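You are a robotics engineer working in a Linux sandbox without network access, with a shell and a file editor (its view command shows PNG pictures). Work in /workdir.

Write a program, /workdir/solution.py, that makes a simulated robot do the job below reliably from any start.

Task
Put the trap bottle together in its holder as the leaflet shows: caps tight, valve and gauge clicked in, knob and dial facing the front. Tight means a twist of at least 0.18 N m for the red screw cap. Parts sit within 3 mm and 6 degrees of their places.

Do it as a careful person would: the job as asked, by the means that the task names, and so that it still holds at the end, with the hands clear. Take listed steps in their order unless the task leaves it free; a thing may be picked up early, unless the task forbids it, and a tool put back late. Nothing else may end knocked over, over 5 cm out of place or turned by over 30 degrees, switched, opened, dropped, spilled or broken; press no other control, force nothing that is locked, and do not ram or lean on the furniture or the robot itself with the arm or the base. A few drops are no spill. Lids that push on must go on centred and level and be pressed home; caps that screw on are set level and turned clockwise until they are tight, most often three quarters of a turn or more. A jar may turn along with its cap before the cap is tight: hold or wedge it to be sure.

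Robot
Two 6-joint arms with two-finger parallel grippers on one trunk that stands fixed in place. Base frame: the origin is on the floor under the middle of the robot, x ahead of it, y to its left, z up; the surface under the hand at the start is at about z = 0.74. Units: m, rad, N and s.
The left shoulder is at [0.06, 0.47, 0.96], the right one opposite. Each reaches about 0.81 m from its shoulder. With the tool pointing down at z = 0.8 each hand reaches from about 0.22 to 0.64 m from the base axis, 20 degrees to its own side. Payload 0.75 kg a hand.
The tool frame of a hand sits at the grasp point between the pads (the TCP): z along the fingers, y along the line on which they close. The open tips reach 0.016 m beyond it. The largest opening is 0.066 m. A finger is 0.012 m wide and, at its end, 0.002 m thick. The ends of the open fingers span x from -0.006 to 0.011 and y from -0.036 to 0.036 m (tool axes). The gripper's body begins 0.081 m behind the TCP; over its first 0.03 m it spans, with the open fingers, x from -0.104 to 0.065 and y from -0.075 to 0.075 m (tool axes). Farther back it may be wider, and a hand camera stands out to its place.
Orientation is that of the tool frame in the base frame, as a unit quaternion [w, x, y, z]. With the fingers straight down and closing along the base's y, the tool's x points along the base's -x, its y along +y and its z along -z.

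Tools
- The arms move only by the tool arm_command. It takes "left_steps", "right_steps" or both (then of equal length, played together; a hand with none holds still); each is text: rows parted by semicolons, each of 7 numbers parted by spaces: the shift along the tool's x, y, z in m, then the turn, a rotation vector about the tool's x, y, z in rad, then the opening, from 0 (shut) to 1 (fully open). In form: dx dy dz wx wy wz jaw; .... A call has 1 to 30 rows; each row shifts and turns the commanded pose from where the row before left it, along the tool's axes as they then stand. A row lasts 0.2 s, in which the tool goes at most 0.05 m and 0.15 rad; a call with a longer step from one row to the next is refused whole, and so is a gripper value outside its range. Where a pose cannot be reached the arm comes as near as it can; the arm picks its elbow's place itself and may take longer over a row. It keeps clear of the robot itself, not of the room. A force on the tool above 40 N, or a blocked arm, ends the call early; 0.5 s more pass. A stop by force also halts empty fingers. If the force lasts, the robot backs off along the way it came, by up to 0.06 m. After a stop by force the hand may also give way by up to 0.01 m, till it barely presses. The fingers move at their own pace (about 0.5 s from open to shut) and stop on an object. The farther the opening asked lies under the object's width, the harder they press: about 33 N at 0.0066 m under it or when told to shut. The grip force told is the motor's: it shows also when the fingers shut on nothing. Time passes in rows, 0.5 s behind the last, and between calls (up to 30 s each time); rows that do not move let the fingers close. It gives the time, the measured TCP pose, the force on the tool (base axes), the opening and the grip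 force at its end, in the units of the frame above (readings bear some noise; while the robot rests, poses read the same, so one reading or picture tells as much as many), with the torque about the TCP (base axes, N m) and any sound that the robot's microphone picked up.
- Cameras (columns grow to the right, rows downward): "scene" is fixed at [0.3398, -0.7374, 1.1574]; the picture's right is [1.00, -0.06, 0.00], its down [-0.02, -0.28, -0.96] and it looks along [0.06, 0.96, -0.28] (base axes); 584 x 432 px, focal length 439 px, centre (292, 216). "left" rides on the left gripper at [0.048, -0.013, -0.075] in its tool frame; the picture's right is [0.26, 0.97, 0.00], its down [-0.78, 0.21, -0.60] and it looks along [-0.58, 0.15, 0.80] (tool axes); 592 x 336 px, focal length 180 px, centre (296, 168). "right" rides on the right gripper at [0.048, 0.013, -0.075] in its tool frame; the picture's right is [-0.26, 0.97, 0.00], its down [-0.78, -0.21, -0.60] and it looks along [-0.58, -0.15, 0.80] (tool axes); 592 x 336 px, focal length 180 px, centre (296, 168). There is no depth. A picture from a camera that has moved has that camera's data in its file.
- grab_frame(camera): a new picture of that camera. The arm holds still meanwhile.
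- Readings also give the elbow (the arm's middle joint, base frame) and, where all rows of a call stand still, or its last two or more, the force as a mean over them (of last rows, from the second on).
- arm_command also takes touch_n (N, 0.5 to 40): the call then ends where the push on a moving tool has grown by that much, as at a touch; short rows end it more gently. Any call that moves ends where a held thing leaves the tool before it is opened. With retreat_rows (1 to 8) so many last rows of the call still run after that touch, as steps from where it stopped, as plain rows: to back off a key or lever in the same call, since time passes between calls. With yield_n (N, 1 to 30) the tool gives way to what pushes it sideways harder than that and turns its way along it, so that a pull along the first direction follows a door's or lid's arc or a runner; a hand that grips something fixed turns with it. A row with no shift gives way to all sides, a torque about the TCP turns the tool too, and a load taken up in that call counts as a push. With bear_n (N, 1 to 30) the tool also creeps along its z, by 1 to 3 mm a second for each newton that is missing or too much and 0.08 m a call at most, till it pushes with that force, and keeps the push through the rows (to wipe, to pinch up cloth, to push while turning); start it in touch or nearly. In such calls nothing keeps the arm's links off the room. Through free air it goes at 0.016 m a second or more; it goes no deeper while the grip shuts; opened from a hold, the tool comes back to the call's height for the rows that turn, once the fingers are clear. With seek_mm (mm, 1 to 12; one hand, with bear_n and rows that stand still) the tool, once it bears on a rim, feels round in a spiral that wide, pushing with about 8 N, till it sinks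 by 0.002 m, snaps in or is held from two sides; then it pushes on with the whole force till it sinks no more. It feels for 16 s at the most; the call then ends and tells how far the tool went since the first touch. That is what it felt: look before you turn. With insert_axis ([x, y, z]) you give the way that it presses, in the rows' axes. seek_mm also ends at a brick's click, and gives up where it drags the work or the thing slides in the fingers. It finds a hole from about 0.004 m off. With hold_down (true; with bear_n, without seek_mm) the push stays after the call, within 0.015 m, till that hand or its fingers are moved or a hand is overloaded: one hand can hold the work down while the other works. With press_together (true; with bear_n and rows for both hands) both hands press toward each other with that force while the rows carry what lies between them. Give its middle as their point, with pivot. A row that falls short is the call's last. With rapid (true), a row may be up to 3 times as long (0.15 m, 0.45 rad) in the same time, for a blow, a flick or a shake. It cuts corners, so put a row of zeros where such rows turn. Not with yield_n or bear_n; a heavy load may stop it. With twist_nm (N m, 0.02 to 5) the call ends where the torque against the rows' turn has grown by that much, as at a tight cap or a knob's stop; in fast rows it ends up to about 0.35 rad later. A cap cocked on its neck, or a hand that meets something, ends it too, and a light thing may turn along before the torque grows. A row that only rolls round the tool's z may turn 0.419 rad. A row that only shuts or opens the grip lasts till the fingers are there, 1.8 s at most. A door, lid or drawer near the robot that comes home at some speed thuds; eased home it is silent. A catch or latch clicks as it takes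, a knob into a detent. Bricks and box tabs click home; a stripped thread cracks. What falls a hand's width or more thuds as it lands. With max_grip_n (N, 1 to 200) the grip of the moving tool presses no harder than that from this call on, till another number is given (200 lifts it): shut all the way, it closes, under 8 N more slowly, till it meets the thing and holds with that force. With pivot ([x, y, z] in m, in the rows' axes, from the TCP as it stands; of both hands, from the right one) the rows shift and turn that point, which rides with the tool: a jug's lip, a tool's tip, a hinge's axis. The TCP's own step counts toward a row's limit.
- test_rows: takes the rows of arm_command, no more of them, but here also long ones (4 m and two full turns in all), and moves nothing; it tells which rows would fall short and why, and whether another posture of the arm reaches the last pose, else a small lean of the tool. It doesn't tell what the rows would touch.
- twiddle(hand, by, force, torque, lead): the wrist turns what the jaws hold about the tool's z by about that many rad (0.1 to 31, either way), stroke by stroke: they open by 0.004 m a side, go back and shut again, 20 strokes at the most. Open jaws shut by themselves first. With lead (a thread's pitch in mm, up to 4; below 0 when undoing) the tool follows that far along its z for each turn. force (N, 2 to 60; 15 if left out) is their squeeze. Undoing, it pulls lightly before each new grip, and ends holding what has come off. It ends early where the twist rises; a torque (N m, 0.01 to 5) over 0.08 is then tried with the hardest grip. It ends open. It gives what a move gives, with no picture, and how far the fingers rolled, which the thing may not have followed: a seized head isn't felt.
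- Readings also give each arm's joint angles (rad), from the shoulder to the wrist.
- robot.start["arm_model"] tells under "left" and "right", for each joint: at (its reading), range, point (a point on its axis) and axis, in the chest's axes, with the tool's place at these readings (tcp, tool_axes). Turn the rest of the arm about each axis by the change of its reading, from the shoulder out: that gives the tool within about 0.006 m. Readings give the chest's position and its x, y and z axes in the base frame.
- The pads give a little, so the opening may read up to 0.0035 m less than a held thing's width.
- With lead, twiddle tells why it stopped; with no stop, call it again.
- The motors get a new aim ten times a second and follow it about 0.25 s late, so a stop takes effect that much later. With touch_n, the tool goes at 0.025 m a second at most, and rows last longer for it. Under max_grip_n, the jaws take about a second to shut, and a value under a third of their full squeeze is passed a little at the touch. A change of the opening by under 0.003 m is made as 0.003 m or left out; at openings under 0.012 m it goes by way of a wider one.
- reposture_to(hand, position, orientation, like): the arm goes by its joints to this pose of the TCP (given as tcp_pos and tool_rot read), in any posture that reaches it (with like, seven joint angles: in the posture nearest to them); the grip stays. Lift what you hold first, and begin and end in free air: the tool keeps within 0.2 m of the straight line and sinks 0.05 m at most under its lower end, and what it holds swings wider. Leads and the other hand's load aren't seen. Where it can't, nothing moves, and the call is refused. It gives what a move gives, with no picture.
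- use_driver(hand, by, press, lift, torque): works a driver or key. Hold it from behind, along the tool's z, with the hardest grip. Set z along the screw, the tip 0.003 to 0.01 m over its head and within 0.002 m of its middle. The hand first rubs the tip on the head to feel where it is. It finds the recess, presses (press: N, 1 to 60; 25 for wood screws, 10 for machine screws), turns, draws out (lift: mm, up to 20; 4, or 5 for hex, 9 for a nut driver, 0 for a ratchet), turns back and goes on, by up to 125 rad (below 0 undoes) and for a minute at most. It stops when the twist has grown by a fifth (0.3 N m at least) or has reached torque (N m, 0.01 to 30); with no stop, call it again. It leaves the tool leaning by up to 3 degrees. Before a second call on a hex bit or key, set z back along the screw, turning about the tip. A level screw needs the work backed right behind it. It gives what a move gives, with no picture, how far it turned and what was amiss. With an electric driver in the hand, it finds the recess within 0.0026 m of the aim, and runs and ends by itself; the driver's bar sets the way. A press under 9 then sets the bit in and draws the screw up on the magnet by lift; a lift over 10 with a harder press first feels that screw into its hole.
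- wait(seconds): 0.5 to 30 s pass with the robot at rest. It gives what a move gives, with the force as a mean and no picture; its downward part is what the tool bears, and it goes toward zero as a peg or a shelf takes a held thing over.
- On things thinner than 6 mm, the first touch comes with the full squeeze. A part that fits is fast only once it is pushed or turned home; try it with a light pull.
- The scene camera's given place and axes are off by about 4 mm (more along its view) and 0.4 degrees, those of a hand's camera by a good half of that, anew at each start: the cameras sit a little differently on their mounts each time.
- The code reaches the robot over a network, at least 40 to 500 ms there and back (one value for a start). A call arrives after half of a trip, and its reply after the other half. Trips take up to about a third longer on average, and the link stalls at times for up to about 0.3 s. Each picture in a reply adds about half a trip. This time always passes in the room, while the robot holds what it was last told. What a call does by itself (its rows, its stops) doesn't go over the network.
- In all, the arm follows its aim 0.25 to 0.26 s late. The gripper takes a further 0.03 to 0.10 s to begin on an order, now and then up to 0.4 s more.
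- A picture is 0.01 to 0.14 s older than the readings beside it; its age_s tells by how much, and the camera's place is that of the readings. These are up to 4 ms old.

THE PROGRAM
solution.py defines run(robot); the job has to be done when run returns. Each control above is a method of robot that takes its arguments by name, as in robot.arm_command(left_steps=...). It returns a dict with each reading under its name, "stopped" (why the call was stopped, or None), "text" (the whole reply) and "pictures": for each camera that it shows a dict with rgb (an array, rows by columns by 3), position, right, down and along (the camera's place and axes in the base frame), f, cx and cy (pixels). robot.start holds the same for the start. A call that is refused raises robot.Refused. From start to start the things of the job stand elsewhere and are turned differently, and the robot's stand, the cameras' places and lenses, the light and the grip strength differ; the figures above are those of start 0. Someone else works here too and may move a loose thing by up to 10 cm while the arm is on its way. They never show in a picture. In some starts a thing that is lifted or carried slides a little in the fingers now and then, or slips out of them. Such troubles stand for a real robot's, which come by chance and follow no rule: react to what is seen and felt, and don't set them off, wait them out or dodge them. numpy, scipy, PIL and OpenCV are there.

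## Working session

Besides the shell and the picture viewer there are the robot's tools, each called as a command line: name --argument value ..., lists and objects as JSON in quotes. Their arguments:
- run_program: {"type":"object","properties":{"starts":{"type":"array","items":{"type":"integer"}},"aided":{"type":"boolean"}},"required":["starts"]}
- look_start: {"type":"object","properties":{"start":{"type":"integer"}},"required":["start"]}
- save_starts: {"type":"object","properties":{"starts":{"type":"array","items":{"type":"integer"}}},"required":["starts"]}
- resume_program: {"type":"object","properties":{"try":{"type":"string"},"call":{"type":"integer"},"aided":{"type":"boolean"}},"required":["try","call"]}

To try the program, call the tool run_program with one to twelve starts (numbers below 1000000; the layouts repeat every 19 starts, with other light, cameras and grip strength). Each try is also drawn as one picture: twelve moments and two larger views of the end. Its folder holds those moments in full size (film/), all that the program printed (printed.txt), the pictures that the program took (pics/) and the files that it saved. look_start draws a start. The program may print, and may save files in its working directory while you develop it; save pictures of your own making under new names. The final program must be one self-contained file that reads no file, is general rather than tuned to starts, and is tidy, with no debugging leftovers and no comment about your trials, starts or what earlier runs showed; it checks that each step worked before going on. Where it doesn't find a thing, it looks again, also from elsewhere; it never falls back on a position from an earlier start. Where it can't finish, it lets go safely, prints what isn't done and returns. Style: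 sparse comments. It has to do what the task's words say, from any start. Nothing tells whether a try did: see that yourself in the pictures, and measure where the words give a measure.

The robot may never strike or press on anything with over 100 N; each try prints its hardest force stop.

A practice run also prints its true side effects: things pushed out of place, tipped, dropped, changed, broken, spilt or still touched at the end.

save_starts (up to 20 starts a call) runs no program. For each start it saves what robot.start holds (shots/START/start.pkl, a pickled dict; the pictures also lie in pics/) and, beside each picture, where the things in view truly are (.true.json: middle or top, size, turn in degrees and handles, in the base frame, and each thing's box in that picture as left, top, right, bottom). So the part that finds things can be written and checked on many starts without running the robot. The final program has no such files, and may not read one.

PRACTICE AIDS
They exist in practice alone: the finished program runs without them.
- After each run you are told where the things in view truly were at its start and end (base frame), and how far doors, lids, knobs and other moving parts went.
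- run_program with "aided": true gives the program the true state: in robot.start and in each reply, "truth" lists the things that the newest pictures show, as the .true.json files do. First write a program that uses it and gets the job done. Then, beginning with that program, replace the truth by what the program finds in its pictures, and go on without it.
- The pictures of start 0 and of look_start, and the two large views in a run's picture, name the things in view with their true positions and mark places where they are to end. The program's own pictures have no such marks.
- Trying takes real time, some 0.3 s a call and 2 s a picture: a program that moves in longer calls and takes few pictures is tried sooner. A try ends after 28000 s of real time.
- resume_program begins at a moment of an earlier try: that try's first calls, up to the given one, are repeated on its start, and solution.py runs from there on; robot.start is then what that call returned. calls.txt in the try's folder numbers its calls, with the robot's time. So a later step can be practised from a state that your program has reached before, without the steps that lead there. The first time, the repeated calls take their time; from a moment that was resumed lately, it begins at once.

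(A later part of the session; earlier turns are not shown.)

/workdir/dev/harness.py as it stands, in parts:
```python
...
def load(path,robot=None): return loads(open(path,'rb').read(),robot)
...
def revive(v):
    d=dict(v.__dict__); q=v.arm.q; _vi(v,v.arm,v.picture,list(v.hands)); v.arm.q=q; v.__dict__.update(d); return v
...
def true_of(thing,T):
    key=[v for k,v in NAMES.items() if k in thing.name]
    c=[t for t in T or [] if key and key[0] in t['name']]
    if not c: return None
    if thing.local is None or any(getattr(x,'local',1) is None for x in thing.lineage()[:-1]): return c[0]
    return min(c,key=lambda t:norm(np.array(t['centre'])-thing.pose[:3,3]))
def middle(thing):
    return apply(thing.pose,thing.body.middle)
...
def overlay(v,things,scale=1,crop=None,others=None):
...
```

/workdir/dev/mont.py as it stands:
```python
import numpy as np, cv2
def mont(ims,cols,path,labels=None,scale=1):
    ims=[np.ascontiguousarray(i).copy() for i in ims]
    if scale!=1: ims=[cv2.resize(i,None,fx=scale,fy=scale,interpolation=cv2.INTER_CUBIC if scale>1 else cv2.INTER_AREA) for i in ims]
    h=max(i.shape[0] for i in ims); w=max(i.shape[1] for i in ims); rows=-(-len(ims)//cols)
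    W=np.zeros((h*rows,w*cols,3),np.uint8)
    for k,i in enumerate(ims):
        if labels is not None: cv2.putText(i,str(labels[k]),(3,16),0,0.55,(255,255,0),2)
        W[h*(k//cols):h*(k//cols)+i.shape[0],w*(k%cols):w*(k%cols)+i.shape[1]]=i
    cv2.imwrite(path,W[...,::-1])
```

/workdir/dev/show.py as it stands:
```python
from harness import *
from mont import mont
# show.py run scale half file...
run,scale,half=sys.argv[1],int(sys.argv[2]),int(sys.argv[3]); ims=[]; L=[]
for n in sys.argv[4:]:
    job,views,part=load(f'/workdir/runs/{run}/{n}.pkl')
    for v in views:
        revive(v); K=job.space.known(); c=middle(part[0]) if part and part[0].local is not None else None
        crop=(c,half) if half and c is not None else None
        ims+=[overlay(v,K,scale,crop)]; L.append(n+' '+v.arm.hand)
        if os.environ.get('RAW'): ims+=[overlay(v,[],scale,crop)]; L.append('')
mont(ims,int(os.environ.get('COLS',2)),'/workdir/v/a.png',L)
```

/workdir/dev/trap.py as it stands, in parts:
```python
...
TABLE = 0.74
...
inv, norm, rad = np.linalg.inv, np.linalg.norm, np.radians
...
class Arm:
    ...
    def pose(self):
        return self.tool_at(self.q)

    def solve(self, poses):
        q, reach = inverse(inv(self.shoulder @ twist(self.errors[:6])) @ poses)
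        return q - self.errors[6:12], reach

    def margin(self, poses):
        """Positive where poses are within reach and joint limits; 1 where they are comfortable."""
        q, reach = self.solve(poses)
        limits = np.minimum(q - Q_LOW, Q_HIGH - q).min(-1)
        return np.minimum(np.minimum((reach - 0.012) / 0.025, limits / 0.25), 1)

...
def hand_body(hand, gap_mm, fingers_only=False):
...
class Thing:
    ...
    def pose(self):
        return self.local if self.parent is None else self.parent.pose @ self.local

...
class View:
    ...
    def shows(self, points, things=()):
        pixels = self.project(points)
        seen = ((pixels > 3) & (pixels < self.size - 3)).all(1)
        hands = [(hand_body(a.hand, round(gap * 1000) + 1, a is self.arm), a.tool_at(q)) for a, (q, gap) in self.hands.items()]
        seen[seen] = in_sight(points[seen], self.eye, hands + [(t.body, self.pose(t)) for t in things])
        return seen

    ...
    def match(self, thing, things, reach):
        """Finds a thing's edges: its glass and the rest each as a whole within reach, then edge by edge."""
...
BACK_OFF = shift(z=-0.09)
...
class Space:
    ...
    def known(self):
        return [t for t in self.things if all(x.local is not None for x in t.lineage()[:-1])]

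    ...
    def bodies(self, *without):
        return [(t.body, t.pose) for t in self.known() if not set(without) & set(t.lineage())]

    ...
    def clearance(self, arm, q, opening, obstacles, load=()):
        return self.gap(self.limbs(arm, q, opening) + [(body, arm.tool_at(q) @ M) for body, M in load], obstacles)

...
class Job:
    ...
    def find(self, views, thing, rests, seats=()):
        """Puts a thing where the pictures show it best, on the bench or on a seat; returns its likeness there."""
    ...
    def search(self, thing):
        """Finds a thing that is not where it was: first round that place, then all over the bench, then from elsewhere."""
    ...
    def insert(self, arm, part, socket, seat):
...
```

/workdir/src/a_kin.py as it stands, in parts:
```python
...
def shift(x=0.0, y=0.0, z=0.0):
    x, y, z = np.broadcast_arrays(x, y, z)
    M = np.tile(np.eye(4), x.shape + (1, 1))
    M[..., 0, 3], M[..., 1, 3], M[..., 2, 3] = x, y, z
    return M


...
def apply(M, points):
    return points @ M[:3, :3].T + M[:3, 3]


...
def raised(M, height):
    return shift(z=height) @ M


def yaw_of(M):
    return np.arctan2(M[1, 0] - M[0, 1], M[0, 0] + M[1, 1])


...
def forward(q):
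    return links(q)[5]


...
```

```bash
cd /workdir; sed -n 9,42p runs/031_start95/log.txt | cut -c1-170| sed 's/  */ /g'; python - <<'E'
import sys; sys.path.insert(0,'/workdir/dev')
from harness import *
S=pickle.load(open('runs/031_start95/sent.pkl','rb'))
s=[s for s in S if s['n']==77][0]
np.set_printoptions(precision=3)
print(s['q0'],s['a0'],s['q'],s['force'],s['torque']); print(s['aims'][:10])
sh=shift(0.06,0.47,0.96)
print((sh@forward(s['aims'][:10]))[:,:3,3]); print((sh@forward(s['q']))[:3,3])
E
```

```text
 38 70s plan [('right', 'lean 12', None, 'tilt 0'), ('left', 'lean 41', 'holder', 'tilt 0')]
 41 90s confirm bottle like 0.30 own 0.30 moved [ 0.1 0.8 0. -0. -0. -9.5]
 truth bottle: d[-2.2 2.6 0. ] yaw 141/141 tilt 0.0/0
 43 92s confirm bottle like 0.28 own 0.28 moved [ 0.4 0.4 -0. -0. -0. -5.9]
 truth bottle: d[-2.2 3.1 0. ] yaw 141/141 tilt 0.0/0
 51 100s inspect bottle like 0.23 gap 26.5 [0. 0. 0.]
 truth bottle: d[-2.8 2.7 0.2] yaw 141/141 tilt 0.3/0
== stage 51 after bottle, clock 100, real 160
 51 100s plan [('right', 'lean 12', None, 'tilt 0'), ('left', 'lean 41', 'holder', 'tilt 0')]
 54 110s inspect bottle like 0.24 gap 26.5 [0. 0. 0.]
 truth bottle: d[-1.4 0.5 0.6] yaw -50/-50 tilt 0.6/1
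== stage 58 after bottle, clock 117, real 191
 58 117s plan [('left', 'lean 41', 'holder', 'tilt 0')]
 62 128s confirm bottle like 0.24 own 0.24 moved [ 1.5 -2.7 -0. 0. -0. 15.6]
 truth bottle: d[-1.6 1.1 -0. ] yaw -49/-49 tilt 0.0/0
 64 130s confirm bottle like 0.22 own 0.22 moved [ 0. 0.8 -0. 0. -0. -3.7]
 truth bottle: d[-1.1 0.6 -0. ] yaw -49/-49 tilt 0.0/0
 76 143s inspect bottle like 0.20 gap 26.5 [0. 0. 0.]
 truth bottle: d[-1.1 -0.1 0.5] yaw -49/-48 tilt 1.1/1
== stage 76 after bottle, clock 143, real 228
 76 143s plan [('left', 'lean 41', 'holder', 'tilt 0')]
 [77 146s] stopped in row 7 (left hand): the arm was blocked; the commanded pose is now the measured one
 77 146s TROUBLE the left arm was stopped: stopped in row 7 (left hand): the arm was blocked; the commanded pose is now the measured one
== stage 77 after bottle, clock 146, real 234
 80 148s hunt bottle [0.11, 0.17, 0.15, 0.23, 0.12, 0.14, 0.12, 0.11, 0.25, 0.12, 0.19] [-0.3 7.1 -0.9 89.1 -1.4 11.2]
 80 148s inspect bottle like 0.25 gap 26.5 [-4.8 0.3 5.3]
 truth bottle: d[-1.6 1.6 -0.4] yaw -59/-60 tilt 1.5/1
 80 148s plan [('left', 'lean 36', 'holder', 'tilt 0')]
 82 153s inspect bottle like 0.22 gap 26.5 [0. 0. 0.]
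 truth bottle: d[-2.5 1.9 0. ] yaw -90/-91 tilt 1.1/1
 90 164s locate bottle like 0.38 [[0.35, 641.18], [0.49, 465.97]] change [ 0.1 -1.2 -0.4 -1.3 -3.5 0.2] off [ 1.5 -1.2 36.3 -1.1 -8.4 5. ]
 truth bottle: d[-2.5 1.9 0.7] yaw -90/-90 tilt 0.5/0
 95 171s lower bottle settled 0.4 to 17.0 [ 0.4 0.1 16.2] [-0.5 0. -3.3]
 96 172s lower bottle settled 0.4 to 4.0 [ 1. -0.5 3.7] [ 0.8 0.3 -3.6]
[-0.992  0.962  0.822  0.143  0.671 -0.205] [-0.991  0.893  0.793  0.14   0.661 -0.193] [-0.899  0.837  1.072 -0.133  0.621  0.234] [-3.8  6.3 -1.1] [-0.03 -0.09 -0.01]
[[-0.989  0.894  0.81   0.141  0.661 -0.197]
 [-0.962  0.826  0.916  0.066  0.613 -0.08 ]
 [-0.94   0.772  0.975  0.     0.605  0.02 ]
 [-0.918  0.722  1.023 -0.067  0.614  0.121]
 [-0.894  0.677  1.065 -0.136  0.623  0.226]
 [-0.859  0.633  1.136 -0.242  0.604  0.387]
 [-0.82   0.598  1.202 -0.356  0.601  0.562]
 [-0.78   0.568  1.256 -0.463  0.622  0.732]
 [-0.739  0.544  1.299 -0.556  0.65   0.89 ]
 [-0.697  0.525  1.334 -0.632  0.69   1.034]]
[[ 0.464 -0.113  0.92 ]
 [ 0.466 -0.098  0.927]
 [ 0.466 -0.087  0.94 ]
 [ 0.467 -0.074  0.952]
 [ 0.467 -0.063  0.964]
 [ 0.47  -0.047  0.967]
 [ 0.473 -0.03   0.966]
 [ 0.474 -0.012  0.964]
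 [ 0.476  0.005  0.963]
 [ 0.478  0.022  0.962]]
[ 0.459 -0.057  0.854]
```

```bash
cd /workdir; cat > dev/lg.py <<'E'
import sys,re
run,lo,hi=sys.argv[1],int(sys.argv[2]),int(sys.argv[3]); skip=sys.argv[4] if len(sys.argv)>4 else 'twist|== stage'
n=0
for l in open('/workdir/runs/%s/log.txt'%run):
    m=re.match(r'\s*\[?(?:== stage )?(\d+) ',l)
    if m: n=int(m.group(1))
    if lo<=n<=hi and not re.search(skip,l) and not l.startswith(('  File','    ~','Traceback')):
        l=re.sub(r' \d+s ',' ',l); l=re.sub(r' +',' ',l).replace('[ ','[').replace(' ]',']').replace('. ',' ')
        l=re.sub(r'\[(-?0\.\d+, ){6,}-?0\.\d+\]','[..]',l) if 'hunt' in l else l
        print(l.rstrip()[:190])
E
python dev/lg.py 031_start107 905 1040; echo; python dev/lg.py 031_start107 1741 1820
```

```text
 909 lower gauge settled 0.6 to -1.0 [1.7 -0.5 11.9] [-0.8 0.6 5.1]
 915 locate gauge like 0.27 [[0.42, 331.43], [0.32, 202.37]] change [0.2 -0.1 0.1 0.2 -22.4 8.4] off [0.5 2.4 18.2 -3.7 -19.3 59.2]
 truth gauge: d[2 5.5 -0.3] yaw -89/-91 tilt 1.0/10 | valve: d[2 3.3 -0.9] yaw -93/-93 tilt 0.1/0
 920 locate gauge like 0.26 [[0.42, 331.45], [0.31, 199.94]] change [0 0 -0.2 7 -1.5 8.9] off [0.5 1.5 15.6 0.9 -2.5 68.6]
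 truth gauge: d[1.6 5.2 0.2] yaw -89/-91 tilt 0.1/10 | valve: d[2 3.2 -0.8] yaw -93/-93 tilt 0.2/0
 925 locate gauge like 0.23 [[0.36, 327.53], [0.32, 198.43]] change [0.2 -0.2 0.4 1.6 2.5 -4.8] off [1.1 2.4 15.7 6.3 2.2 47.8]
 truth gauge: d[2 5.4 0.4] yaw -90/-92 tilt 0.4/10 | valve: d[2.1 3.1 -0.8] yaw -93/-93 tilt 0.2/0
 932 lower gauge settled 0.4 to -1.0 [0.8 0.3 13.] [-2.6 0.3 8.3]
 938 locate gauge like 0.26 [[0.41, 326.41], [0.28, 201.36]] change [-0.4 0.9 -1.3 17.7 12.3 -22.5] off [0.7 2.1 16 13.6 12.5 34.1]
 truth gauge: d[2.3 5.1 -0.4] yaw -90/-92 tilt 1.1/12 | valve: d[2.1 3.2 -0.8] yaw -92/-93 tilt 0.1/0
 942 locate gauge like 0.26 [[0.44, 326.55], [0.3, 201.67]] change [0.3 0.4 -0 8 -1.1 9.5] off [0.3 2.6 17.9 3.2 3.4 62.3]
 truth gauge: d[1.9 5.5 -0.5] yaw -89/-91 tilt 0.3/11 | valve: d[2.1 3.3 -0.8] yaw -93/-93 tilt 0.0/0
 946 locate gauge like 0.26 [[0.42, 326.4], [0.33, 201.29]] change [-0.2 -0.2 0.3 2.5 4.4 -7.7] off [-0.5 2.4 17.5 4.5 8.7 46.5]
 truth gauge: d[1.7 5.4 -0.] yaw -90/-91 tilt 0.5/11 | valve: d[2 3.1 -1.] yaw -92/-93 tilt 0.1/0
 950 lower gauge settled 0.5 to -1.0 [-0.6 1.2 12.] [-3.4 -3.1 7.3]
 954 locate gauge like 0.25 [[0.43, 326.47], [0.3, 201.79]] change [0.5 0.3 -0 -8.3 -0.1 4.2] off [1.3 1.8 16.7 -10.1 0.3 57.1]
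 truth gauge: d[2.4 5.2 0.1] yaw -90/-91 tilt 0.5/10 | valve: d[2.2 3.4 -1.] yaw -93/-93 tilt 0.3/0
 957 locate gauge like 0.25 [[0.41, 326.47], [0.31, 200.19]] change [-0.6 0.2 0.1 6.8 -4.7 -4.7] off [0.1 3.5 17.7 3.6 -2 43.9]
 truth gauge: d[2.1 5.8 0.1] yaw -90/-91 tilt 0.3/11 | valve: d[2 3.5 -1.1] yaw -92/-93 tilt 0.1/0
 963 hunt gauge [..] [-1.9 0.7 -1.8 16 57.5 12.4]
 963 locate gauge like 0.27 [[0.43, 328.02], [0.35, 200.53]] change [-1.8 0.4 -1.8 13.9 58.7 25.2] off [-1.3 2.2 17.4 5.1 60.1 78.3]
 truth gauge: d[2.2 5 -0.3] yaw -89/-91 tilt 3.5/11 | valve: d[2.2 3.5 -1.1] yaw -93/-93 tilt 0.1/0
 972 lower gauge settled 0.4 to -1.0 [2.9 3.3 11.8] [-1.3 -0.6 5.1]
 976 locate gauge like 0.29 [[0.43, 324.58], [0.36, 198.98]] change [0.1 -0.2 0.2 1.6 -6.7 -13.3] off [1 1.8 17.4 0.3 -5.3 41.2]
 truth gauge: d[2.3 5.1 -0.4] yaw -90/-92 tilt 0.1/10 | valve: d[2.2 3.2 -0.3] yaw -93/-93 tilt 0.2/0
 980 locate gauge like 0.27 [[0.42, 325.03], [0.38, 198.54]] change [0.2 0.2 0.2 3 -7.4 2.7] off [0.9 2.8 17.7 0.3 -1.2 56.2]
 truth gauge: d[2.2 5.2 -0.1] yaw -90/-91 tilt 0.2/10 | valve: d[2.2 3.3 -0.4] yaw -93/-93 tilt 0.2/0
 986 locate gauge like 0.26 [[0.41, 324.93], [0.34, 202.31]] change [-0 -0.1 -0 -5.1 4.1 0.1] off [-0.4 2.5 18.9 -8 11.3 52.2]
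 truth gauge: d[2.3 5.4 -0.9] yaw -90/-92 tilt 0.9/10 | valve: d[2.2 3.5 -0.3] yaw -93/-93 tilt 0.2/0
 996 lower gauge settled 0.9 to -1.0 [1.4 1.1 12.3] [-2.9 -2.6 8.1]
 999 locate gauge like 0.27 [[0.42, 325.06], [0.34, 200.27]] change [0.4 0.4 -0 4.3 2.4 -2.6] off [0.3 1.7 18.4 5.2 6.3 49.5]
 truth gauge: d[2.2 5.7 -0.3] yaw -90/-92 tilt 0.6/10 | valve: d[1.2 3.4 -1.2] yaw -93/-93 tilt 0.2/0
 1005 locate gauge like 0.27 [[0.42, 324.68], [0.35, 203.45]] change [-0 0.8 -0.3 25 6.8 1.8] off [0.6 2.4 17.1 22.8 11.4 59.5]
 truth gauge: d[1.9 5.4 -0.4] yaw -89/-91 tilt 1.6/10 | valve: d[1.3 3.4 -1.] yaw -93/-93 tilt 0.3/0
 1011 locate gauge like 0.28 [[0.43, 330.72], [0.36, 202.36]] change [0.2 0.2 -0.1 13.8 -11.6 -6.] off [-0.4 2.6 19.1 7.7 -10.3 44.8]
 truth gauge: d[2.3 4.7 -0.5] yaw -90/-92 tilt 0.9/8 | valve: d[1.3 3.3 -1.] yaw -92/-93 tilt 0.2/0
 1021 lower gauge settled 1.4 to -1.0 [1.5 5.1 11.3] [-2.7 0.9 8.]
 1021 TROUBLE the gauge does not go in
 1024 inspect gauge like 0.31 gap 45.6 [0 0 0.]
 truth gauge: d[2 5.2 -0.2] yaw -88/-90 tilt 1.4/8
 1024 plan [('right', 'lean 67', 'valve', 'tilt 0')]
 1027 inspect gauge like 0.30 gap 45.6 [0 0 0.]
 truth gauge: d[1.9 5.5 -0.7] yaw -90/-92 tilt 0.6/8
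 1033 locate gauge like 0.31 [[0.47, 331.47], [0.39, 164.3]] change [0.7 0.1 0.2 8.5 -12.5 -7.6] off [1.7 2 16.6 4.3 -13.2 23.3]
 truth gauge: d[2.5 4.9 0.] yaw -91/-92 tilt 1.0/8 | valve: d[1.5 3.2 -1.] yaw -93/-93 tilt 0.2/0
 1038 locate gauge like 0.30 [[0.43, 328.09], [0.4, 164.13]] change [0.1 0 0.4 9.4 -1.9 -3.] off [1.1 2.1 17.5 10.6 0.8 30.1]
 truth gauge: d[1.8 4.7 -0.3] yaw -91/-92 tilt 0.6/7 | valve: d[1.5 3 -1.2] yaw -92/-93 tilt 0.2/0

 1741 lower gauge settled 0.5 to -1.0 [1.6 2.1 12.] [-2.1 -1.1 5.9]
 1741 TROUBLE the gauge does not go in
 1744 inspect gauge like 0.29 gap 45.6 [0 0 0.]
 truth gauge: d[2.8 4.2 -0.7] yaw -90/-91 tilt 1.8/3
 1744 plan [('right', 'lean 73', 'valve', 'tilt 0')]
 1747 inspect gauge like 0.28 gap 45.6 [0 0 0.]
 truth gauge: d[1.9 4 -0.1] yaw -90/-91 tilt 0.2/3
 1751 locate gauge like 0.31 [[0.47, 333.79], [0.44, 161.52]] change [-0.1 0.7 -0.3 14 -2.6 9.7] off [0.4 3 17.2 14.4 -4.2 28.1]
 truth gauge: d[2.3 3.8 -0.4] yaw -90/-91 tilt 0.8/3 | valve: d[1.3 3.8 -1.] yaw -92/-93 tilt 0.1/0
 1755 locate gauge like 0.33 [[0.5, 337.49], [0.44, 159.61]] change [0.1 0 -0.3 7.2 -0.9 4.3] off [0.3 2.7 15.9 3.7 3.5 21.7]
 truth gauge: d[2.4 3.6 -0.5] yaw -91/-92 tilt 0.1/2 | valve: d[1.4 3.7 -0.9] yaw -92/-93 tilt 0.2/0
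 1759 locate gauge like 0.32 [[0.45, 333.73], [0.48, 168.75]] change [0 -0.6 0.5 -16.9 4.3 2.2] off [0.2 2.1 19.3 -20.2 8.6 20.1]
 truth gauge: d[2.5 3.9 -0.3] yaw -91/-92 tilt 1.3/2 | valve: d[1.4 3.8 -1.] yaw -92/-93 tilt 0.2/0
 1767 lower gauge settled 0.3 to -1.0 [1 2.1 11.9] [-1.9 -0.8 5.6]
 1770 locate gauge like 0.31 [[0.48, 337.84], [0.43, 161.8]] change [-0.1 0.6 0.1 19.7 -9 1.6] off [1.3 2.5 17.3 20.6 -10.7 20.1]
 truth gauge: d[2.4 4.2 -0.3] yaw -91/-92 tilt 1.2/3 | valve: d[2.3 3.7 -1.] yaw -92/-93 tilt 0.2/0
 1775 locate gauge like 0.33 [[0.5, 337.76], [0.44, 157.46]] change [0.2 -0.1 -0.1 2.6 0.8 -5.2] off [1.3 2.9 16.1 0.9 -1.4 14.3]
 truth gauge: d[2.2 3.2 -0.5] yaw -91/-92 tilt 0.2/2 | valve: d[2.4 3.6 -1.] yaw -92/-93 tilt 0.2/0
 1781 locate gauge like 0.32 [[0.5, 337.86], [0.4, 160.27]] change [-0.1 0.6 -0.1 10.5 -3.2 -11.3] off [0.6 2.9 15.7 10.9 -3.9 10.8]
 truth gauge: d[2 3.6 0.1] yaw -91/-91 tilt 0.6/2 | valve: d[2.2 3.5 -1.] yaw -91/-93 tilt 0.1/0
 1787 lower gauge settled 0.3 to -1.0 [-0.4 2 2.9] [0.9 2.4 2.3]
 1788 press 6 sunk 0.4 [-0.7 1.8 2.5] [1.2 -1.2 8.4]
 1789 press 11 sunk 1.0 [-0.4 1.7 1.9] [-1 -0.9 12.3]
 1794 locate gauge like 0.35 [[0.56, 288.94], [0.44, 246.95]] change [0.4 0.3 0.2 13.7 -12 3.8] off [0.4 0.3 1.2 13.9 -11.9 30.2]
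 truth gauge: d[2.3 3.1 0.1] yaw -90/-90 tilt 0.7/1 | valve: d[2.2 3.6 -0.6] yaw -92/-93 tilt 0.3/1
 1794 plan [('right', 'lean 50', 'valve', 'tilt 0')]
 1798 locate gauge like 0.31 [[0.46, 214.74]] change [1.5 0.5 0.5 -14.9 -24.5 6.3] off [1.9 0.8 1.7 -0.7 -36.6 36.3]
 truth gauge: d[0.8 2.1 0.9] yaw -90/-90 tilt 1.8/1
 1800 hunt gauge [..] [-3.4 -0.9 -2.9 129.9 48.9 -20.9]
 1800 locate gauge like 0.35 [[0.47, 265.8]] change [-3.2 0.6 -1 85 52.4 -12.] off [-1.3 1.3 0.5 83.6 17.3 25.8]
 truth gauge: d[3 2.8 -0.2] yaw -91/-90 tilt 4.5/1
 1806 press 6 sunk 1.3 [1 0.4 -0.3] [2.8 1.1 10.9]
 1807 press 11 sunk 1.5 [0.1 0.3 -0.4] [-0.7 -0.4 13.2]
 [1808 2426s] heard: snap
 1808 press 16 sunk 1.6 [0.2 0.3 -0.6] [-1 0.3 18.1]
 1813 locate gauge like 0.33 [[0.48, 252.81], [0.49, 244.28]] change [0.6 -0.1 -1.2 3.9 -7.4 -19.] off [0.6 -0.1 -0.2 4.1 -7.3 27.5]
 truth gauge: d[1.6 4.1 0.] yaw -91/-91 tilt 0.8/0 | valve: d[1.4 3.2 0.8] yaw -92/-92 tilt 0.4/0
 1813 DONE gauge
```

```bash
cd /workdir; python dev/lg.py 031_start97 865 922 | cut -c1-150; echo; python dev/lg.py 031_start104 745 880 | grep -v "hunt"| cut -c1-150
```

```text
 865 find valve [0.51, 0.35, 0.26, 0.13, 0.03, 0.07]
 truth valve: d[3.5 3.8 0.2] yaw 74/-12 tilt 88.8/90
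 865 plan [('right', 'lean 55', 'bottle', 'tilt 0')]
 869 confirm valve like 0.53 own 0.53 moved [-0.3 0.2 -1.1 9.7 5 -25.4]
 truth valve: d[3.4 5 0.] yaw 73/-12 tilt 89.3/90
 871 confirm valve like 0.52 own 0.52 moved [-0.6 0.3 1.4 2 0.8 -11.1]
 truth valve: d[2.7 3.7 0.3] yaw 73/-12 tilt 89.5/90
 881 inspect valve like 0.37 gap 22.5 [0 0 0.]
 truth valve: d[1.8 1.5 -3.5] yaw 74/143 tilt 88.3/87
 881 plan [('right', 'lean 55', 'bottle', 'tilt 0')]
 884 inspect valve like 0.43 gap 22.5 [0 0 0.]
 truth valve: d[3.8 9.1 2.5] yaw -90/-79 tilt 1.5/1
 891 locate valve like 0.34 [[0.53, 238.57], [0.3, 224.5]] change [0.7 3.1 -2 -6 12.4 29.] off [-0.1 4.3 17.8 -5.9 10.8 64.2]
 truth valve: d[3.2 7.6 -0.7] yaw -90/-79 tilt 0.7/1 | bottle: d[4.1 5.8 0.1] yaw -93/-94 tilt 0.0/0
 897 locate valve like 0.34 [[0.48, 235.04], [0.35, 216.68]] change [0.1 0.1 1 -2.3 -1.3 -9.6] off [-0.7 1.3 24.2 -3.1 -1.2 28.8]
 truth valve: d[3.2 7.9 0.8] yaw -92/-81 tilt 0.2/0 | bottle: d[4.1 5.8 0.1] yaw -93/-94 tilt 0.0/0
 902 locate valve like 0.35 [[0.54, 238.79], [0.34, 218.49]] change [-0.2 -0 -0.3 1.9 3.9 5.8] off [-2.1 1.7 23.6 3.3 10.3 40.2]
 truth valve: d[3.2 7.5 0.1] yaw -91/-80 tilt 0.7/1 | bottle: d[4.1 5.9 0.1] yaw -94/-94 tilt 0.0/0
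 907 lower valve settled 0.3 to 9.3 [-0.8 1.8 14.2] [0.3 -0.5 3.5]
 908 press 6 sunk 1.2 [-1 1.8 12.9] [1.7 1 6.2]
 909 press 11 sunk 6.2 [-1.1 0.8 7.9] [1.4 2.1 9.3]
 910 press 16 sunk 7.9 [-1 0.8 6.3] [1.8 1.6 17.7]
 [911 1826s] heard: snap
 911 press 20 sunk 11.6 [-1.1 0.2 2.6] [2.4 2.1 19.]
 916 hunt valve [..] [-0 0.4 0.1 -18 0.5 174.6]
 916 locate valve like 0.53 [[0.61, 279.26], [0.54, 251.06]] change [0.1 0.3 0.1 -19.7 2.8 186.] off [0.1 0.3 1.1 -19.7 2.5 218.7]
 truth valve: d[3.7 6.2 -0.3] yaw -81/-80 tilt 1.1/1 | bottle: d[4.4 5.9 0.1] yaw -93/-94 tilt 0.0/0
 916 DONE valve
 916 plan [('right', 'lean 60', 'valve', 'tilt 1')]
 920 confirm gauge like 0.46 own 0.32 moved [0 -0 0.3 -1.2 -4.2 -21.8]
 truth gauge: d[5.9 3.9 0.5] yaw -88/-87 tilt 0.7/0
 922 confirm gauge like 0.46 own 0.33 moved [0.5 0.3 0 -5 -6.4 0.1]
 truth gauge: d[5.6 3.5 0.6] yaw -88/-87 tilt 1.1/0

 747 confirm gauge like 0.41 own 0.33 moved [-0.7 -0.4 -0 2.5 14.2 4.7]
 truth gauge: d[2.1 1.6 0.1] yaw -61/-62 tilt 1.5/0
 749 confirm gauge like 0.42 own 0.36 moved [-0.7 0 0.1 1 -14.2 -11.7]
 truth gauge: d[3 2.1 0.2] yaw -62/-62 tilt 0.7/0
 755 inspect gauge like 0.34 gap 21.3 [0 0 0.]
 truth gauge: d[2.2 2.5 -0.4] yaw -62/-62 tilt 0.9/1
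 755 plan [('left', 'lean 30', 'valve', 'tilt 1')]
 758 TROUBLE let fall
 759 DROPPED gauge [365.2 -13 818.4]
 778 find gauge [0.44, 0.22, 0.2, 0.14, 0.13, 0.08]
 785 find gauge [0.32, 0.09, 0.1, 0.16, 0.18, 0.2, 0.12, 0.06]
 truth gauge: d[20.6 10 -1.6] yaw 123/-79 tilt 91.8/90
 785 plan [('right', 'lean 77', None, 'tilt 90'), ('right', 'lean 59', 'valve', 'tilt 1')]
 789 confirm gauge like 0.30 own 0.30 moved [-0.2 0.9 -0.4 -20.7 -15.4 35.6]
 truth gauge: d[20.1 11.4 -2.] yaw 124/-79 tilt 92.6/90
 791 confirm gauge like 0.28 own 0.28 moved [-0.7 1.4 -1.7 29.4 28.9 0.4]
 truth gauge: d[21 13 -2.] yaw 125/-79 tilt 91.0/90
 [797 1661s] stopped in row 1 (right hand): the force on the tool passed its limit at 46 N (the readings are from after the stop); the commanded pose 
 797 TROUBLE the right arm was stopped: stopped in row 1 (right hand): the force on the tool passed its limit at 46 N (the readings are from after the
 799 plan [('left', 'lean 72', 'valve', 'tilt 1')]
 804 confirm gauge like 0.53 own 0.53 moved [-0.9 -1.5 -8.1 -14.8 -46.8 -12.6]
 truth gauge: d[20.2 7.1 -3.8] yaw 124/-98 tilt 93.6/90
 806 confirm gauge like 0.51 own 0.51 moved [0.2 1.3 0.4 33.7 30.8 11.8]
 truth gauge: d[19.6 7.2 -2.9] yaw 127/-98 tilt 92.0/90
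 817 inspect gauge like 0.36 gap 46.4 [0 0 0.]
 truth gauge: d[17.6 6 -2.8] yaw 126/-97 tilt 91.5/91
 817 plan [('left', 'lean 72', 'valve', 'tilt 1')]
 820 inspect gauge like 0.38 gap 46.4 [0 0 0.]
 truth gauge: d[6 9 -14.3] yaw -91/92 tilt 1.0/134
 826 locate gauge like 0.26 [[0.49, 245.79], [0.38, 165.35]] change [4.1 -0.3 -2.7 -11.1 3.7 70.1] off [3.4 -1.6 16.1 -7.7 7.8 98.5]
 truth gauge: d[1.9 10.2 -16.7] yaw -88/93 tilt 0.6/134 | valve: d[2.2 3.2 -0.2] yaw -94/-94 tilt 0.7/0
 830 locate gauge like 0.28 [[0.45, 241.83], [0.36, 163.13]] change [-0.5 -0.9 0.1 -29.7 4.9 34.3] off [-0.1 -1.5 18.4 -27.7 5.8 52.6]
 truth gauge: d[3.3 10.3 -16.6] yaw -93/88 tilt 1.5/135 | valve: d[2.2 3.1 -0.4] yaw -96/-94 tilt 0.5/0
 833 locate gauge like 0.27 [[0.46, 241.83], [0.32, 162.3]] change [0.6 -0.3 0 13.4 -2.8 3.3] off [-0.5 -1 17.8 13.9 1.9 30.1]
 truth gauge: d[3 9 -17.3] yaw -94/86 tilt 0.8/136 | valve: d[2.4 2.8 -0.4] yaw -96/-94 tilt 0.5/0
 843 lower gauge settled 0.3 to -1.0 [-0.4 0.4 -1.1] [0.5 -0.4 1.1]
 844 press 6 sunk 7.8 [-1.3 1.5 -9.] [0.1 0.8 3.8]
 849 locate gauge like 0.12 [[0.05, 216.0], [0.33, 222.06]] change [1.9 1 -2.5 -30.3 56.2 26.3] off [1.9 1 -1.5 -31 55.9 51.6]
 truth gauge: d[-0.6 6.4 -8.1] yaw -91/84 tilt 3.6/135 | valve: d[2.2 2.6 -0.1] yaw -94/-94 tilt 0.1/0
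 849 plan [('left', 'lean 50', 'valve', 'tilt 0')]
 853 locate gauge like 0.30 [[0.47, 219.87]] change [-7.8 0.8 1.2 284.3 66.5 33.2] off [-5.9 1.5 0.2 252.5 129.8 75.4]
 truth gauge: d[4.8 12.4 -6.7] yaw -89/84 tilt 15.9/135
 855 locate gauge like 0.26 [[0.4, 237.61]] change [3.6 -1.1 -5.3 4.2 -147 48.7] off [-3 2.1 -5.6 264.5 -22.4 104.7]
 truth gauge: d[5.1 12.3 -12.1] yaw -86/84 tilt 14.1/135
 862 press 6 sunk -0.4 [0 1.7 -4.4] [-4.2 3.9 11.7]
 863 press 11 sunk -0.2 [0.1 1.4 -4.6] [-0.2 0.7 15.9]
 864 press 16 sunk -0.1 [0 1.3 -4.6] [1.1 1.7 20.3]
 865 press 20 sunk -0.1 [0.1 1.3 -4.6] [-1.6 0.9 23.7]
 866 press 24 sunk -0.1 [-0.1 1.4 -4.6] [-2.5 2.2 24.7]
 867 press 28 sunk -0.0 [-0.2 1.5 -4.7] [0.7 1.2 30.2]
 868 press 32 sunk 0.3 [-0.4 1.4 -5.1] [1.5 -0.5 31.1]
 [871 1791s] heard: thud, thud
 873 locate gauge like 0.11 [[0.19, 285.27], [0.12, 280.96]] change [-0.4 -2.7 8.1 335.6 -86.3 -75.1] off [-0.3 -2.7 9.1 336 -84.6 -64.6]
 truth gauge: d[-70 278.1 192.9] yaw -96/175 tilt 19.8/90 | valve: d[1.9 2.5 0.7] yaw -92/-94 tilt 0.1/0
 873 TROUBLE the gauge is not to be seen on its seat
```

```bash
cd /workdir/dev; ls ../runs/031_start104/*.pkl | xargs -n1 basename | grep -v stage | tr '\n' ' ' | tail -c 600; RAW=1 COLS=4 python show.py 031_start104 3 50 confirm_789 confirm_791 inspect_817 measure_826 confirm_804
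```

```text
ure_293.pkl measure_309.pkl measure_376.pkl measure_613.pkl measure_616.pkl measure_623.pkl measure_628.pkl measure_639.pkl measure_654.pkl measure_66.pkl measure_662.pkl measure_667.pkl measure_683.pkl measure_689.pkl measure_692.pkl measure_702.pkl measure_71.pkl measure_721.pkl measure_724.pkl measure_743.pkl measure_826.pkl measure_830.pkl measure_833.pkl measure_849.pkl measure_86.pkl measure_873.pkl measure_943.pkl measure_946.pkl measure_965.pkl search_126.pkl search_243.pkl search_276.pkl search_470.pkl search_546.pkl search_589.pkl search_785.pkl search_898.pkl sent.pkl survey_38.pkl 
```

View /workdir/v/a.png

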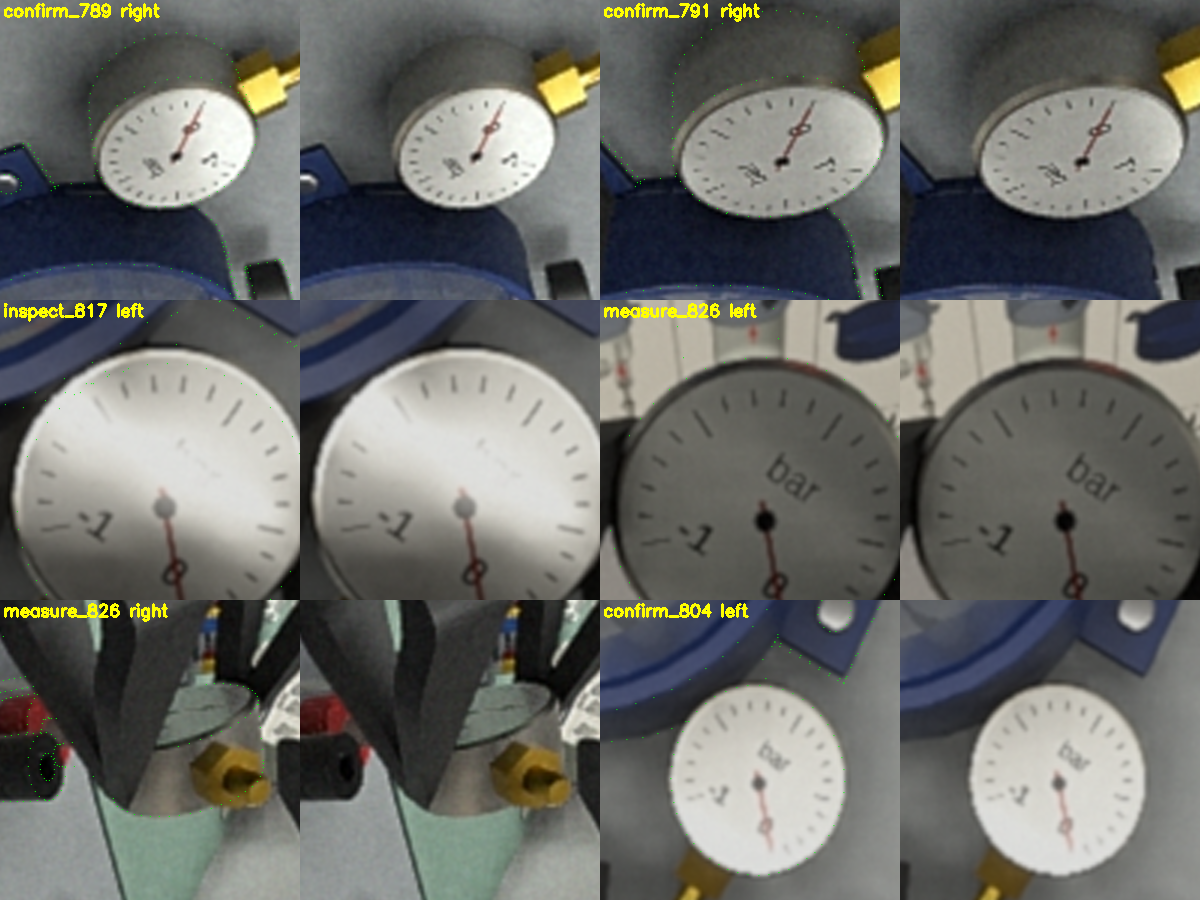

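```bash
cd /workdir/dev; cat > t24.py <<'E'
from harness import *
from mont import mont
# crops round the true place in the best views of a search
ims=[];L=[]
for run,n,p in [('031_start95','search_320',[0.558,0.125,0.751]),('031_start97','search_377',[0.593,0.126,0.751]),('031_start98','search_236',[0.548,0.074,0.749]),('031_start97','search_1037',[0.455,-0.053,0.769]),('031_start110','search_281',[0.471,0.232,0.759])]:
    job,views,part=load(f'/workdir/runs/{run}/{n}.pkl'); p=np.array(p)
    for v in views: revive(v)
    K=job.space.known(); pts=p+np.random.default_rng(0).uniform(-0.015,0.015,(30,3))*[1,1,0.3]
    sc=[v.shows(pts,K).mean()**2/norm(v.eye-p) for v in views]
    print(run,len(views),np.round(sorted(sc)[::-1][:12],1))
    for k in np.argsort(sc)[::-1][:6]:
        ims.append(overlay(views[k],[],2,(p,50))); L.append('%s %d'%(run[9:],k))
mont(ims,6,'/workdir/v/a.png',L)
E
python t24.py
```

```text
031_start95 41 [2.8 2.7 2.7 2.4 2.3 2.2 2.  2.  2.  1.9 1.7 1.7]
031_start97 47 [4.3 4.3 4.2 4.2 3.4 3.3 2.8 2.8 2.7 2.6 2.3 2.3]
031_start98 50 [2.1 2.  1.8 1.7 1.5 1.3 1.3 1.1 1.1 1.  0.8 0.3]
031_start97 44 [3.4 3.4 3.4 3.4 3.2 3.2 3.1 3.  3.  3.  3.  3. ]
031_start110 50 [4.5 4.4 4.3 3.5 3.4 3.4 3.3 3.2 3.  2.9 2.9 2.7]
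```

View /workdir/v/a.png

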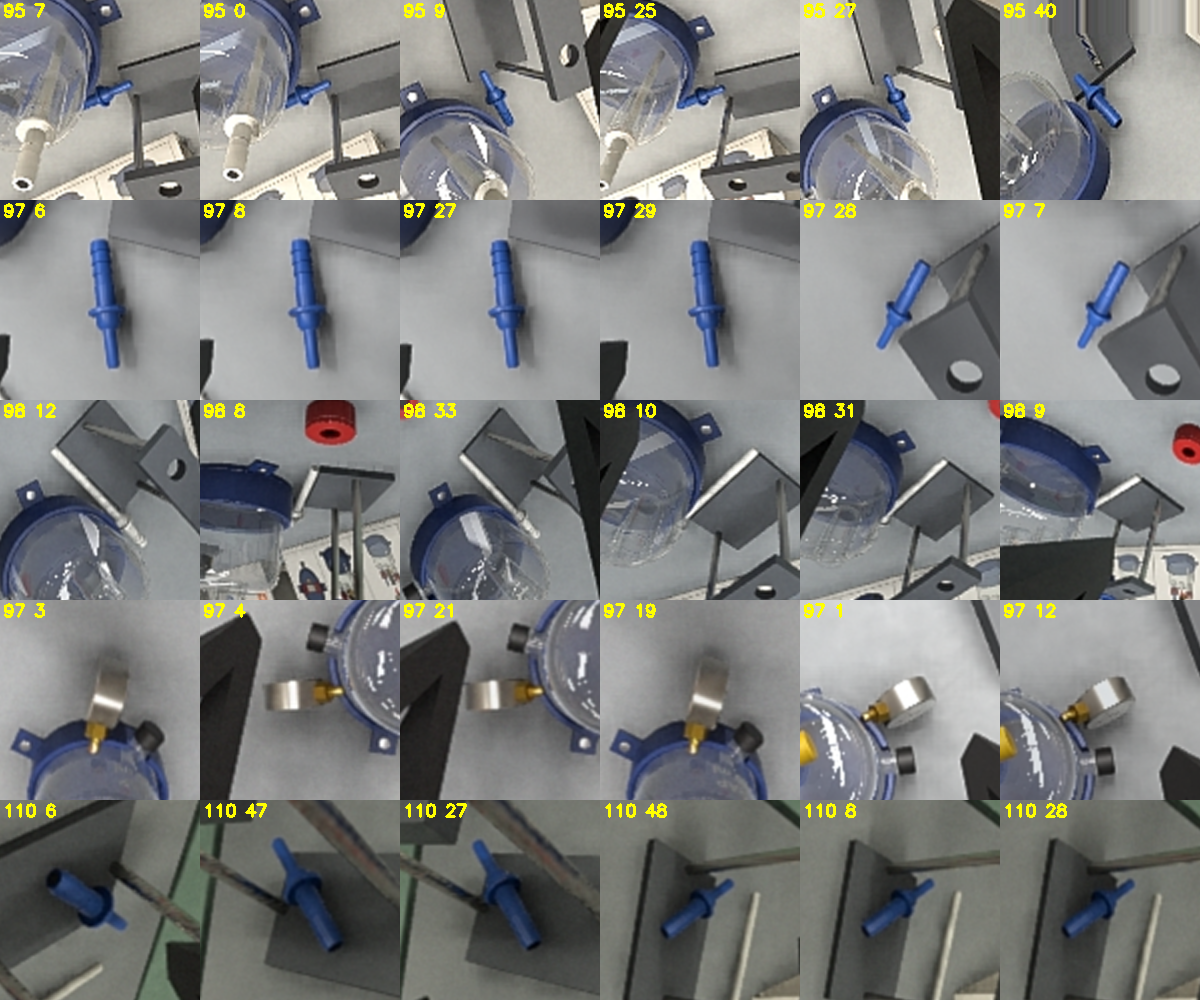

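```bash
cd /workdir/dev; cat > t25.py <<'E'
from harness import *
import harness
trap.note=lambda *a:print('  ',*a)
run,n,name=sys.argv[1:4]
job,views,part=load(f'/workdir/runs/{run}/{n}.pkl')
for v in views: revive(v)
th=[t for t in job.parts if t.name==name][0]
T=[t for v in views for t in v.truth or []]; th.local=None
print(true_of(th,T))
_fit=trap.fit
def fit(*a,**k):
    b=middle(th); y=np.degrees(yaw_of(th.pose)); r=_fit(*a,**k); print('   at',b*1e3,'->',middle(th)*1e3,'axis',th.pose[:3,2]*100); return r
trap.fit=fit
job.find(views[:int(sys.argv[4])],th,th.looks.rests)
E
python t25.py 031_start97 search_377 "short tube" 60
```

```text
{'name': 'short outlet tube', 'centre': [0.593, 0.126, 0.751], 'size': [0.023, 0.023, 0.072], 'yaw': -75.0, 'tilt': 99, 'foot_top_z': [0.73, 0.772]}
   at [570.  118.  750.8] -> [571.1 117.6 747.3] axis [-87.7 -44.1 -19.3]
   at [586.  130.  750.8] -> [589.  132.8 749.8] axis [-72.7 -66.8 -15.9]
   at [510.  -60.  750.8] -> [508.9 -59.1 746.6] axis [ 81.7 -57.   -8.4]
   at [586.  126.  751.9] -> [588.2 128.3 750.9] axis [-85.  -50.6  14.6]
   at [568.  116.  751.9] -> [567.3 116.5 752.3] axis [84.9 46.9 24.5]
   at [596.  144.  751.9] -> [594.6 143.3 751.5] axis [82.6 50.7 24.6]
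   find short tube [0.15, 0.14, 0.09, 0.15, 0.1, 0.16]
```

```bash
cd /workdir/dev; cat > t26.py <<'E'
from harness import *
import glob
trap.note=lambda *a:print('  ',*a)
for f in sorted(glob.glob('/workdir/runs/031*/fail_*.pkl')):
    job,views,(p,)=load(f)
    if p.local is None or p.parent is not None or 'tube' not in p.name: continue
    sp=job.space; G=p.grips+p.spare_grips; ob=sp.bodies(p); H=job.holder.pose[:3,3]
    print(f[14:],p.name,'mid',middle(p)*1e3,'rel holder',(middle(p)-H)[:2]*1e3,'axis',p.pose[:3,2]*100,'stand',(job.stores[0].pose[:2,3]-H[:2])*1e3)
    skin=hand_body('left',20).skin
    for a in job.arms:
        out=[]
        for g in G:
            M=p.pose@g.pose
            if apply(M,skin)[:,2].min()<TABLE-0.003: continue
            m=min(a.margin(x) for x in (M,raised(M,0.02),M@BACK_OFF))
            if m>0.02:
                out.append(min(sp.clearance(a,a.solve(M@shift(z=-z))[0],g.opening,ob) for z in(0,.03,.09)))
        print('    ',a.hand,len(out),np.sort(out)[::-1][:8]*1e3)
E
python t26.py
```

```text
031_start100/fail_299.pkl short tube mid [635.5 -73.6 750. ] rel holder [ 149.9 -111.9] axis [-82.7  53.8 -16. ] stand [94.4 49.1]
     left 0 []
     right 1 [-19.3]
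031_start102/fail_284.pkl short tube mid [680.5  58.4 751.6] rel holder [199.2  12.2] axis [ 15.2 -98.5  -8.8] stand [107.  172.8]
     left 0 []
     right 0 []
031_start104/fail_243.pkl short tube mid [599.5  17.5 750.3] rel holder [115.8 -74.4] axis [ 98.6   0.  -16.9] stand [ 22.6 219.2]
     left 5 [-24.2 -34.5 -34.5 -40.6 -40.6]
     right 2 [-5.6 -5.6]
031_start107/fail_218.pkl long tube mid [546.2 121.5 748.6] rel holder [62.5 77.6] axis [ 68.  -73.    6.7] stand [-23.1 194.8]
     left 34 [ 3.   2.2  1.5 -4.5 -5.2 -6.1 -7.8 -9.7]
     right 0 []
031_start110/fail_147.pkl long tube mid [526.6 187.1 748.2] rel holder [ 43.6 151.6] axis [-43.8 -89.7   6.6] stand [-19.7 170.2]
     left 80 [ 2.6  2.   1.8  1.2  0.8  0.8 -0.8 -0.8]
     right 0 []
031_start97/fail_258.pkl long tube mid [692.2  15.8 748.2] rel holder [156.3  19. ] axis [-48.3 -87.3   5.9] stand [-15.4 174.9]
     left 0 []
     right 0 []
031_start98/fail_408.pkl short tube mid [ 648.6 -144.1  747.7] rel holder [ 164.8 -185. ] axis [-86.1  50.2  -8.5] stand [96.2 73. ]
     left 0 []
     right 3 [-11.1 -11.7 -49.4]
```

```bash
cd /workdir/dev; python lg.py 031_start95 640 682 | cut -c1-170
```

```text
 640 lower left cap settled 3.7 to 24.0 [0.5 -2.1 30.8] [3.2 -3.1 21.8]
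 646 hunt left cap [..] [7.3 -0.2 12.5 -26.5 -522.4 -6.]
 646 locate left cap like 0.15 [[0.14, 301.27], [0.16, 154.95]] change [9.2 -1.3 12.5 -37.8 -531.7 -28.] off [5.7 6.1 71.2 245 -499.4 1000.9]
 truth left cap: d[-2.9 2.7 -2.5] yaw -28/-39 tilt 30.5/140 | bottle: d[-2.8 1.6 -0.1] yaw -87/-87 tilt 0.0/0
 652 hunt left cap [..] [11 0.3 -6.7 12.2 -483.9 -20.1]
 652 locate left cap like 0.14 [[0.14, 238.05], [0.21, 152.98]] change [9.9 0.4 -2.7 34.1 -507.4 -14.8] off [6.6 11.1 56.9 302.4 -445.5 1010.2]
 truth left cap: d[-3.9 -0.8 -5.9] yaw -28/-32 tilt 29.5/110 | bottle: d[-2.6 2 -0.1] yaw -87/-87 tilt 0.1/0
 658 hunt left cap [..] [-3.1 -1.5 9.2 4 57.3 -14.7]
 658 locate left cap like 0.22 [[0.28, 212.19], [0.19, 75.78]] change [-2.6 -2.1 8.5 7.6 62 0.6] off [1.6 -0.7 67.3 -16.7 61.2 1048.6]
 truth left cap: d[-3 5.8 2.1] yaw -28/-23 tilt 3.4/81 | bottle: d[-2.6 2.5 0.] yaw -88/-87 tilt 0.1/0
 668 lower left cap settled 1.1 to 24.0 [-0.9 -1.1 26.4] [6.8 -4.4 2.7]
 669 lower left cap settled 1.1 to 13.0 [-0.4 0.2 15.7] [1.2 1.5 4.1]
 673 lower left cap settled 1.3 to 7.0 [-0.1 0.8 6.] [2.1 1.2 3.2]
 [675 1204s] heard: thud
 [676 1206s] heard: thud
 678 hunt left cap [..] [1 -2.3 -12.6 -241.7 170.8 44.4]
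 678 locate left cap like 0.07 [[0.31, 201.45], [-0.01, 128.45]] change [-0.9 -1.3 -17.9 -260.3 147.6 62.8] off [0.7 -1.4 -8.9 -314.9 -1.8 1097.7]
 truth left cap: d[149.2 -69.8 125.6] yaw -24/-48 tilt 17.2/0 | bottle: d[-2.3 1.9 0.3] yaw -87/-87 tilt 0.0/0
 678 TROUBLE the left cap is not to be seen on its seat
 679 TROUBLE the left arm cannot follow its path
 680 TROUBLE the left arm cannot follow its path
 681 TROUBLE the left arm cannot follow its path
 682 TROUBLE the left arm cannot follow its path
```

```bash
cd /workdir/dev; cat > t27.py <<'E'
from harness import *
import glob
# friction and sag from the ends of free moves
rows=[]
for f in sorted(glob.glob('/workdir/runs/%s*/sent.pkl'%sys.argv[1])):
    S=pickle.load(open(f,'rb'))
    for hand in('left','right'):
        out=[]
        for loaded in(0,1):
            P=[[] for _ in range(6)]
            T=[s for s in S if s['hand']==hand]
            for a,b in zip(T,T[1:]):
                if b['n']-a['n']>3 or 'settle' not in b['caller'] or not('settle' in a['caller'] or 'line' in a['caller']): continue
                if (abs(a['gap']-0.0266)<0.0012 and a['n']<140)!=loaded: continue
                da,db=a['q']-a['q0'],b['q']-b['q0']
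                for j in range(6):
                    if da[j]*db[j]<0 and min(abs(da[j]),abs(db[j]))>0.0015 and len(a['aims'])<3:
                        P[j].append(np.sign(db[j])*((b['aim']-b['q'])-(a['aim']-a['q']))[j]/2)
            out.append(' '.join('%4.1f(%2d)'%(np.median(p)*1e3,min(len(p),99)) if p else '   -    ' for p in P))
        print(f[18:26],hand[0],' | '.join(out))
E
python t27.py 031
```

```text
start100 l    -     12.0(14)  7.0(13)  0.4(29)  0.8(30)  1.5(19) |    -        -        -        -        -        -    
start100 r    -     12.5( 3)  7.5( 6) -1.4( 2)  1.8( 4)    -     |    -        -      5.8( 6)  1.9( 6) -1.3( 5)  1.7( 4)
start102 l    -     12.5(15)  6.1(36)  0.6(33)  0.5(38)  1.2(32) |    -        -        -        -        -        -    
start102 r    -     12.5( 8)  7.4(10)  1.5(16)  0.7(17)  2.5( 9) |  0.2( 1)    -      5.8( 5)  1.4( 6)  1.2( 5)  1.4( 8)
start104 l  1.0( 3) 12.3(23)  6.5(38)  0.7(44)  0.2(38)  1.3(35) |  1.1( 1) -1.9( 2)  8.6( 3)  2.3( 1)  1.8( 6)  2.9( 3)
start104 r  4.7( 1)    -      6.2( 9)  0.7( 6)  0.2( 9) -2.7( 9) |    -        -        -        -        -        -    
start107 l    -     12.7( 4)  8.8( 3) -0.5(11)  0.8(10)  0.1( 8) |    -        -        -        -        -        -    
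start107 r -0.3( 1) 12.8(53)  5.8(99)  0.9(99)  0.9(99)  1.7(99) |    -      8.6( 2)  6.6( 3)  0.2( 8)  1.2(10)  1.0( 7)
start110 l    -     11.7( 6)  4.6(12)  0.1(10) -1.5(14)  3.5( 3) |    -        -        -        -        -        -    
start110 r  0.9( 1)    -      8.8( 3)  2.2( 3)  2.6( 2)  5.0( 1) |    -     -2.5( 1)  2.8( 5)  0.4( 2)  0.5( 4)  0.2( 1)
start95/ l    -     11.7(14)  6.2(25)  1.8(25)  0.4(27)  2.7(17) |    -        -        -      1.8( 2)  1.4( 2)    -    
start95/ r    -     12.9( 3)  5.4( 6)  1.1( 6) -0.3( 6)  2.9( 7) |    -        -        -        -        -        -    
start97/ l  0.9( 1) 12.2( 4)  6.7( 8)  0.1(10)  0.9(11)  1.7( 8) |    -        -        -        -        -        -    
start97/ r    -     13.0( 7)  4.8(17)  0.4(18)  0.2(16)  2.5(15) |    -     13.3( 3)  5.6( 5)  1.5( 4)  2.5( 7)  1.8( 7)
start98/ l    -     12.7( 5)  6.8( 8)  1.2(12) -0.0(13)  3.3( 5) |    -        -        -        -        -        -    
start98/ r    -     13.2( 1)  6.3( 3)  0.9( 3)  0.5( 2)    -     |    -        -      2.4( 9)  0.2( 5) -1.5(10)  0.5( 4)
```

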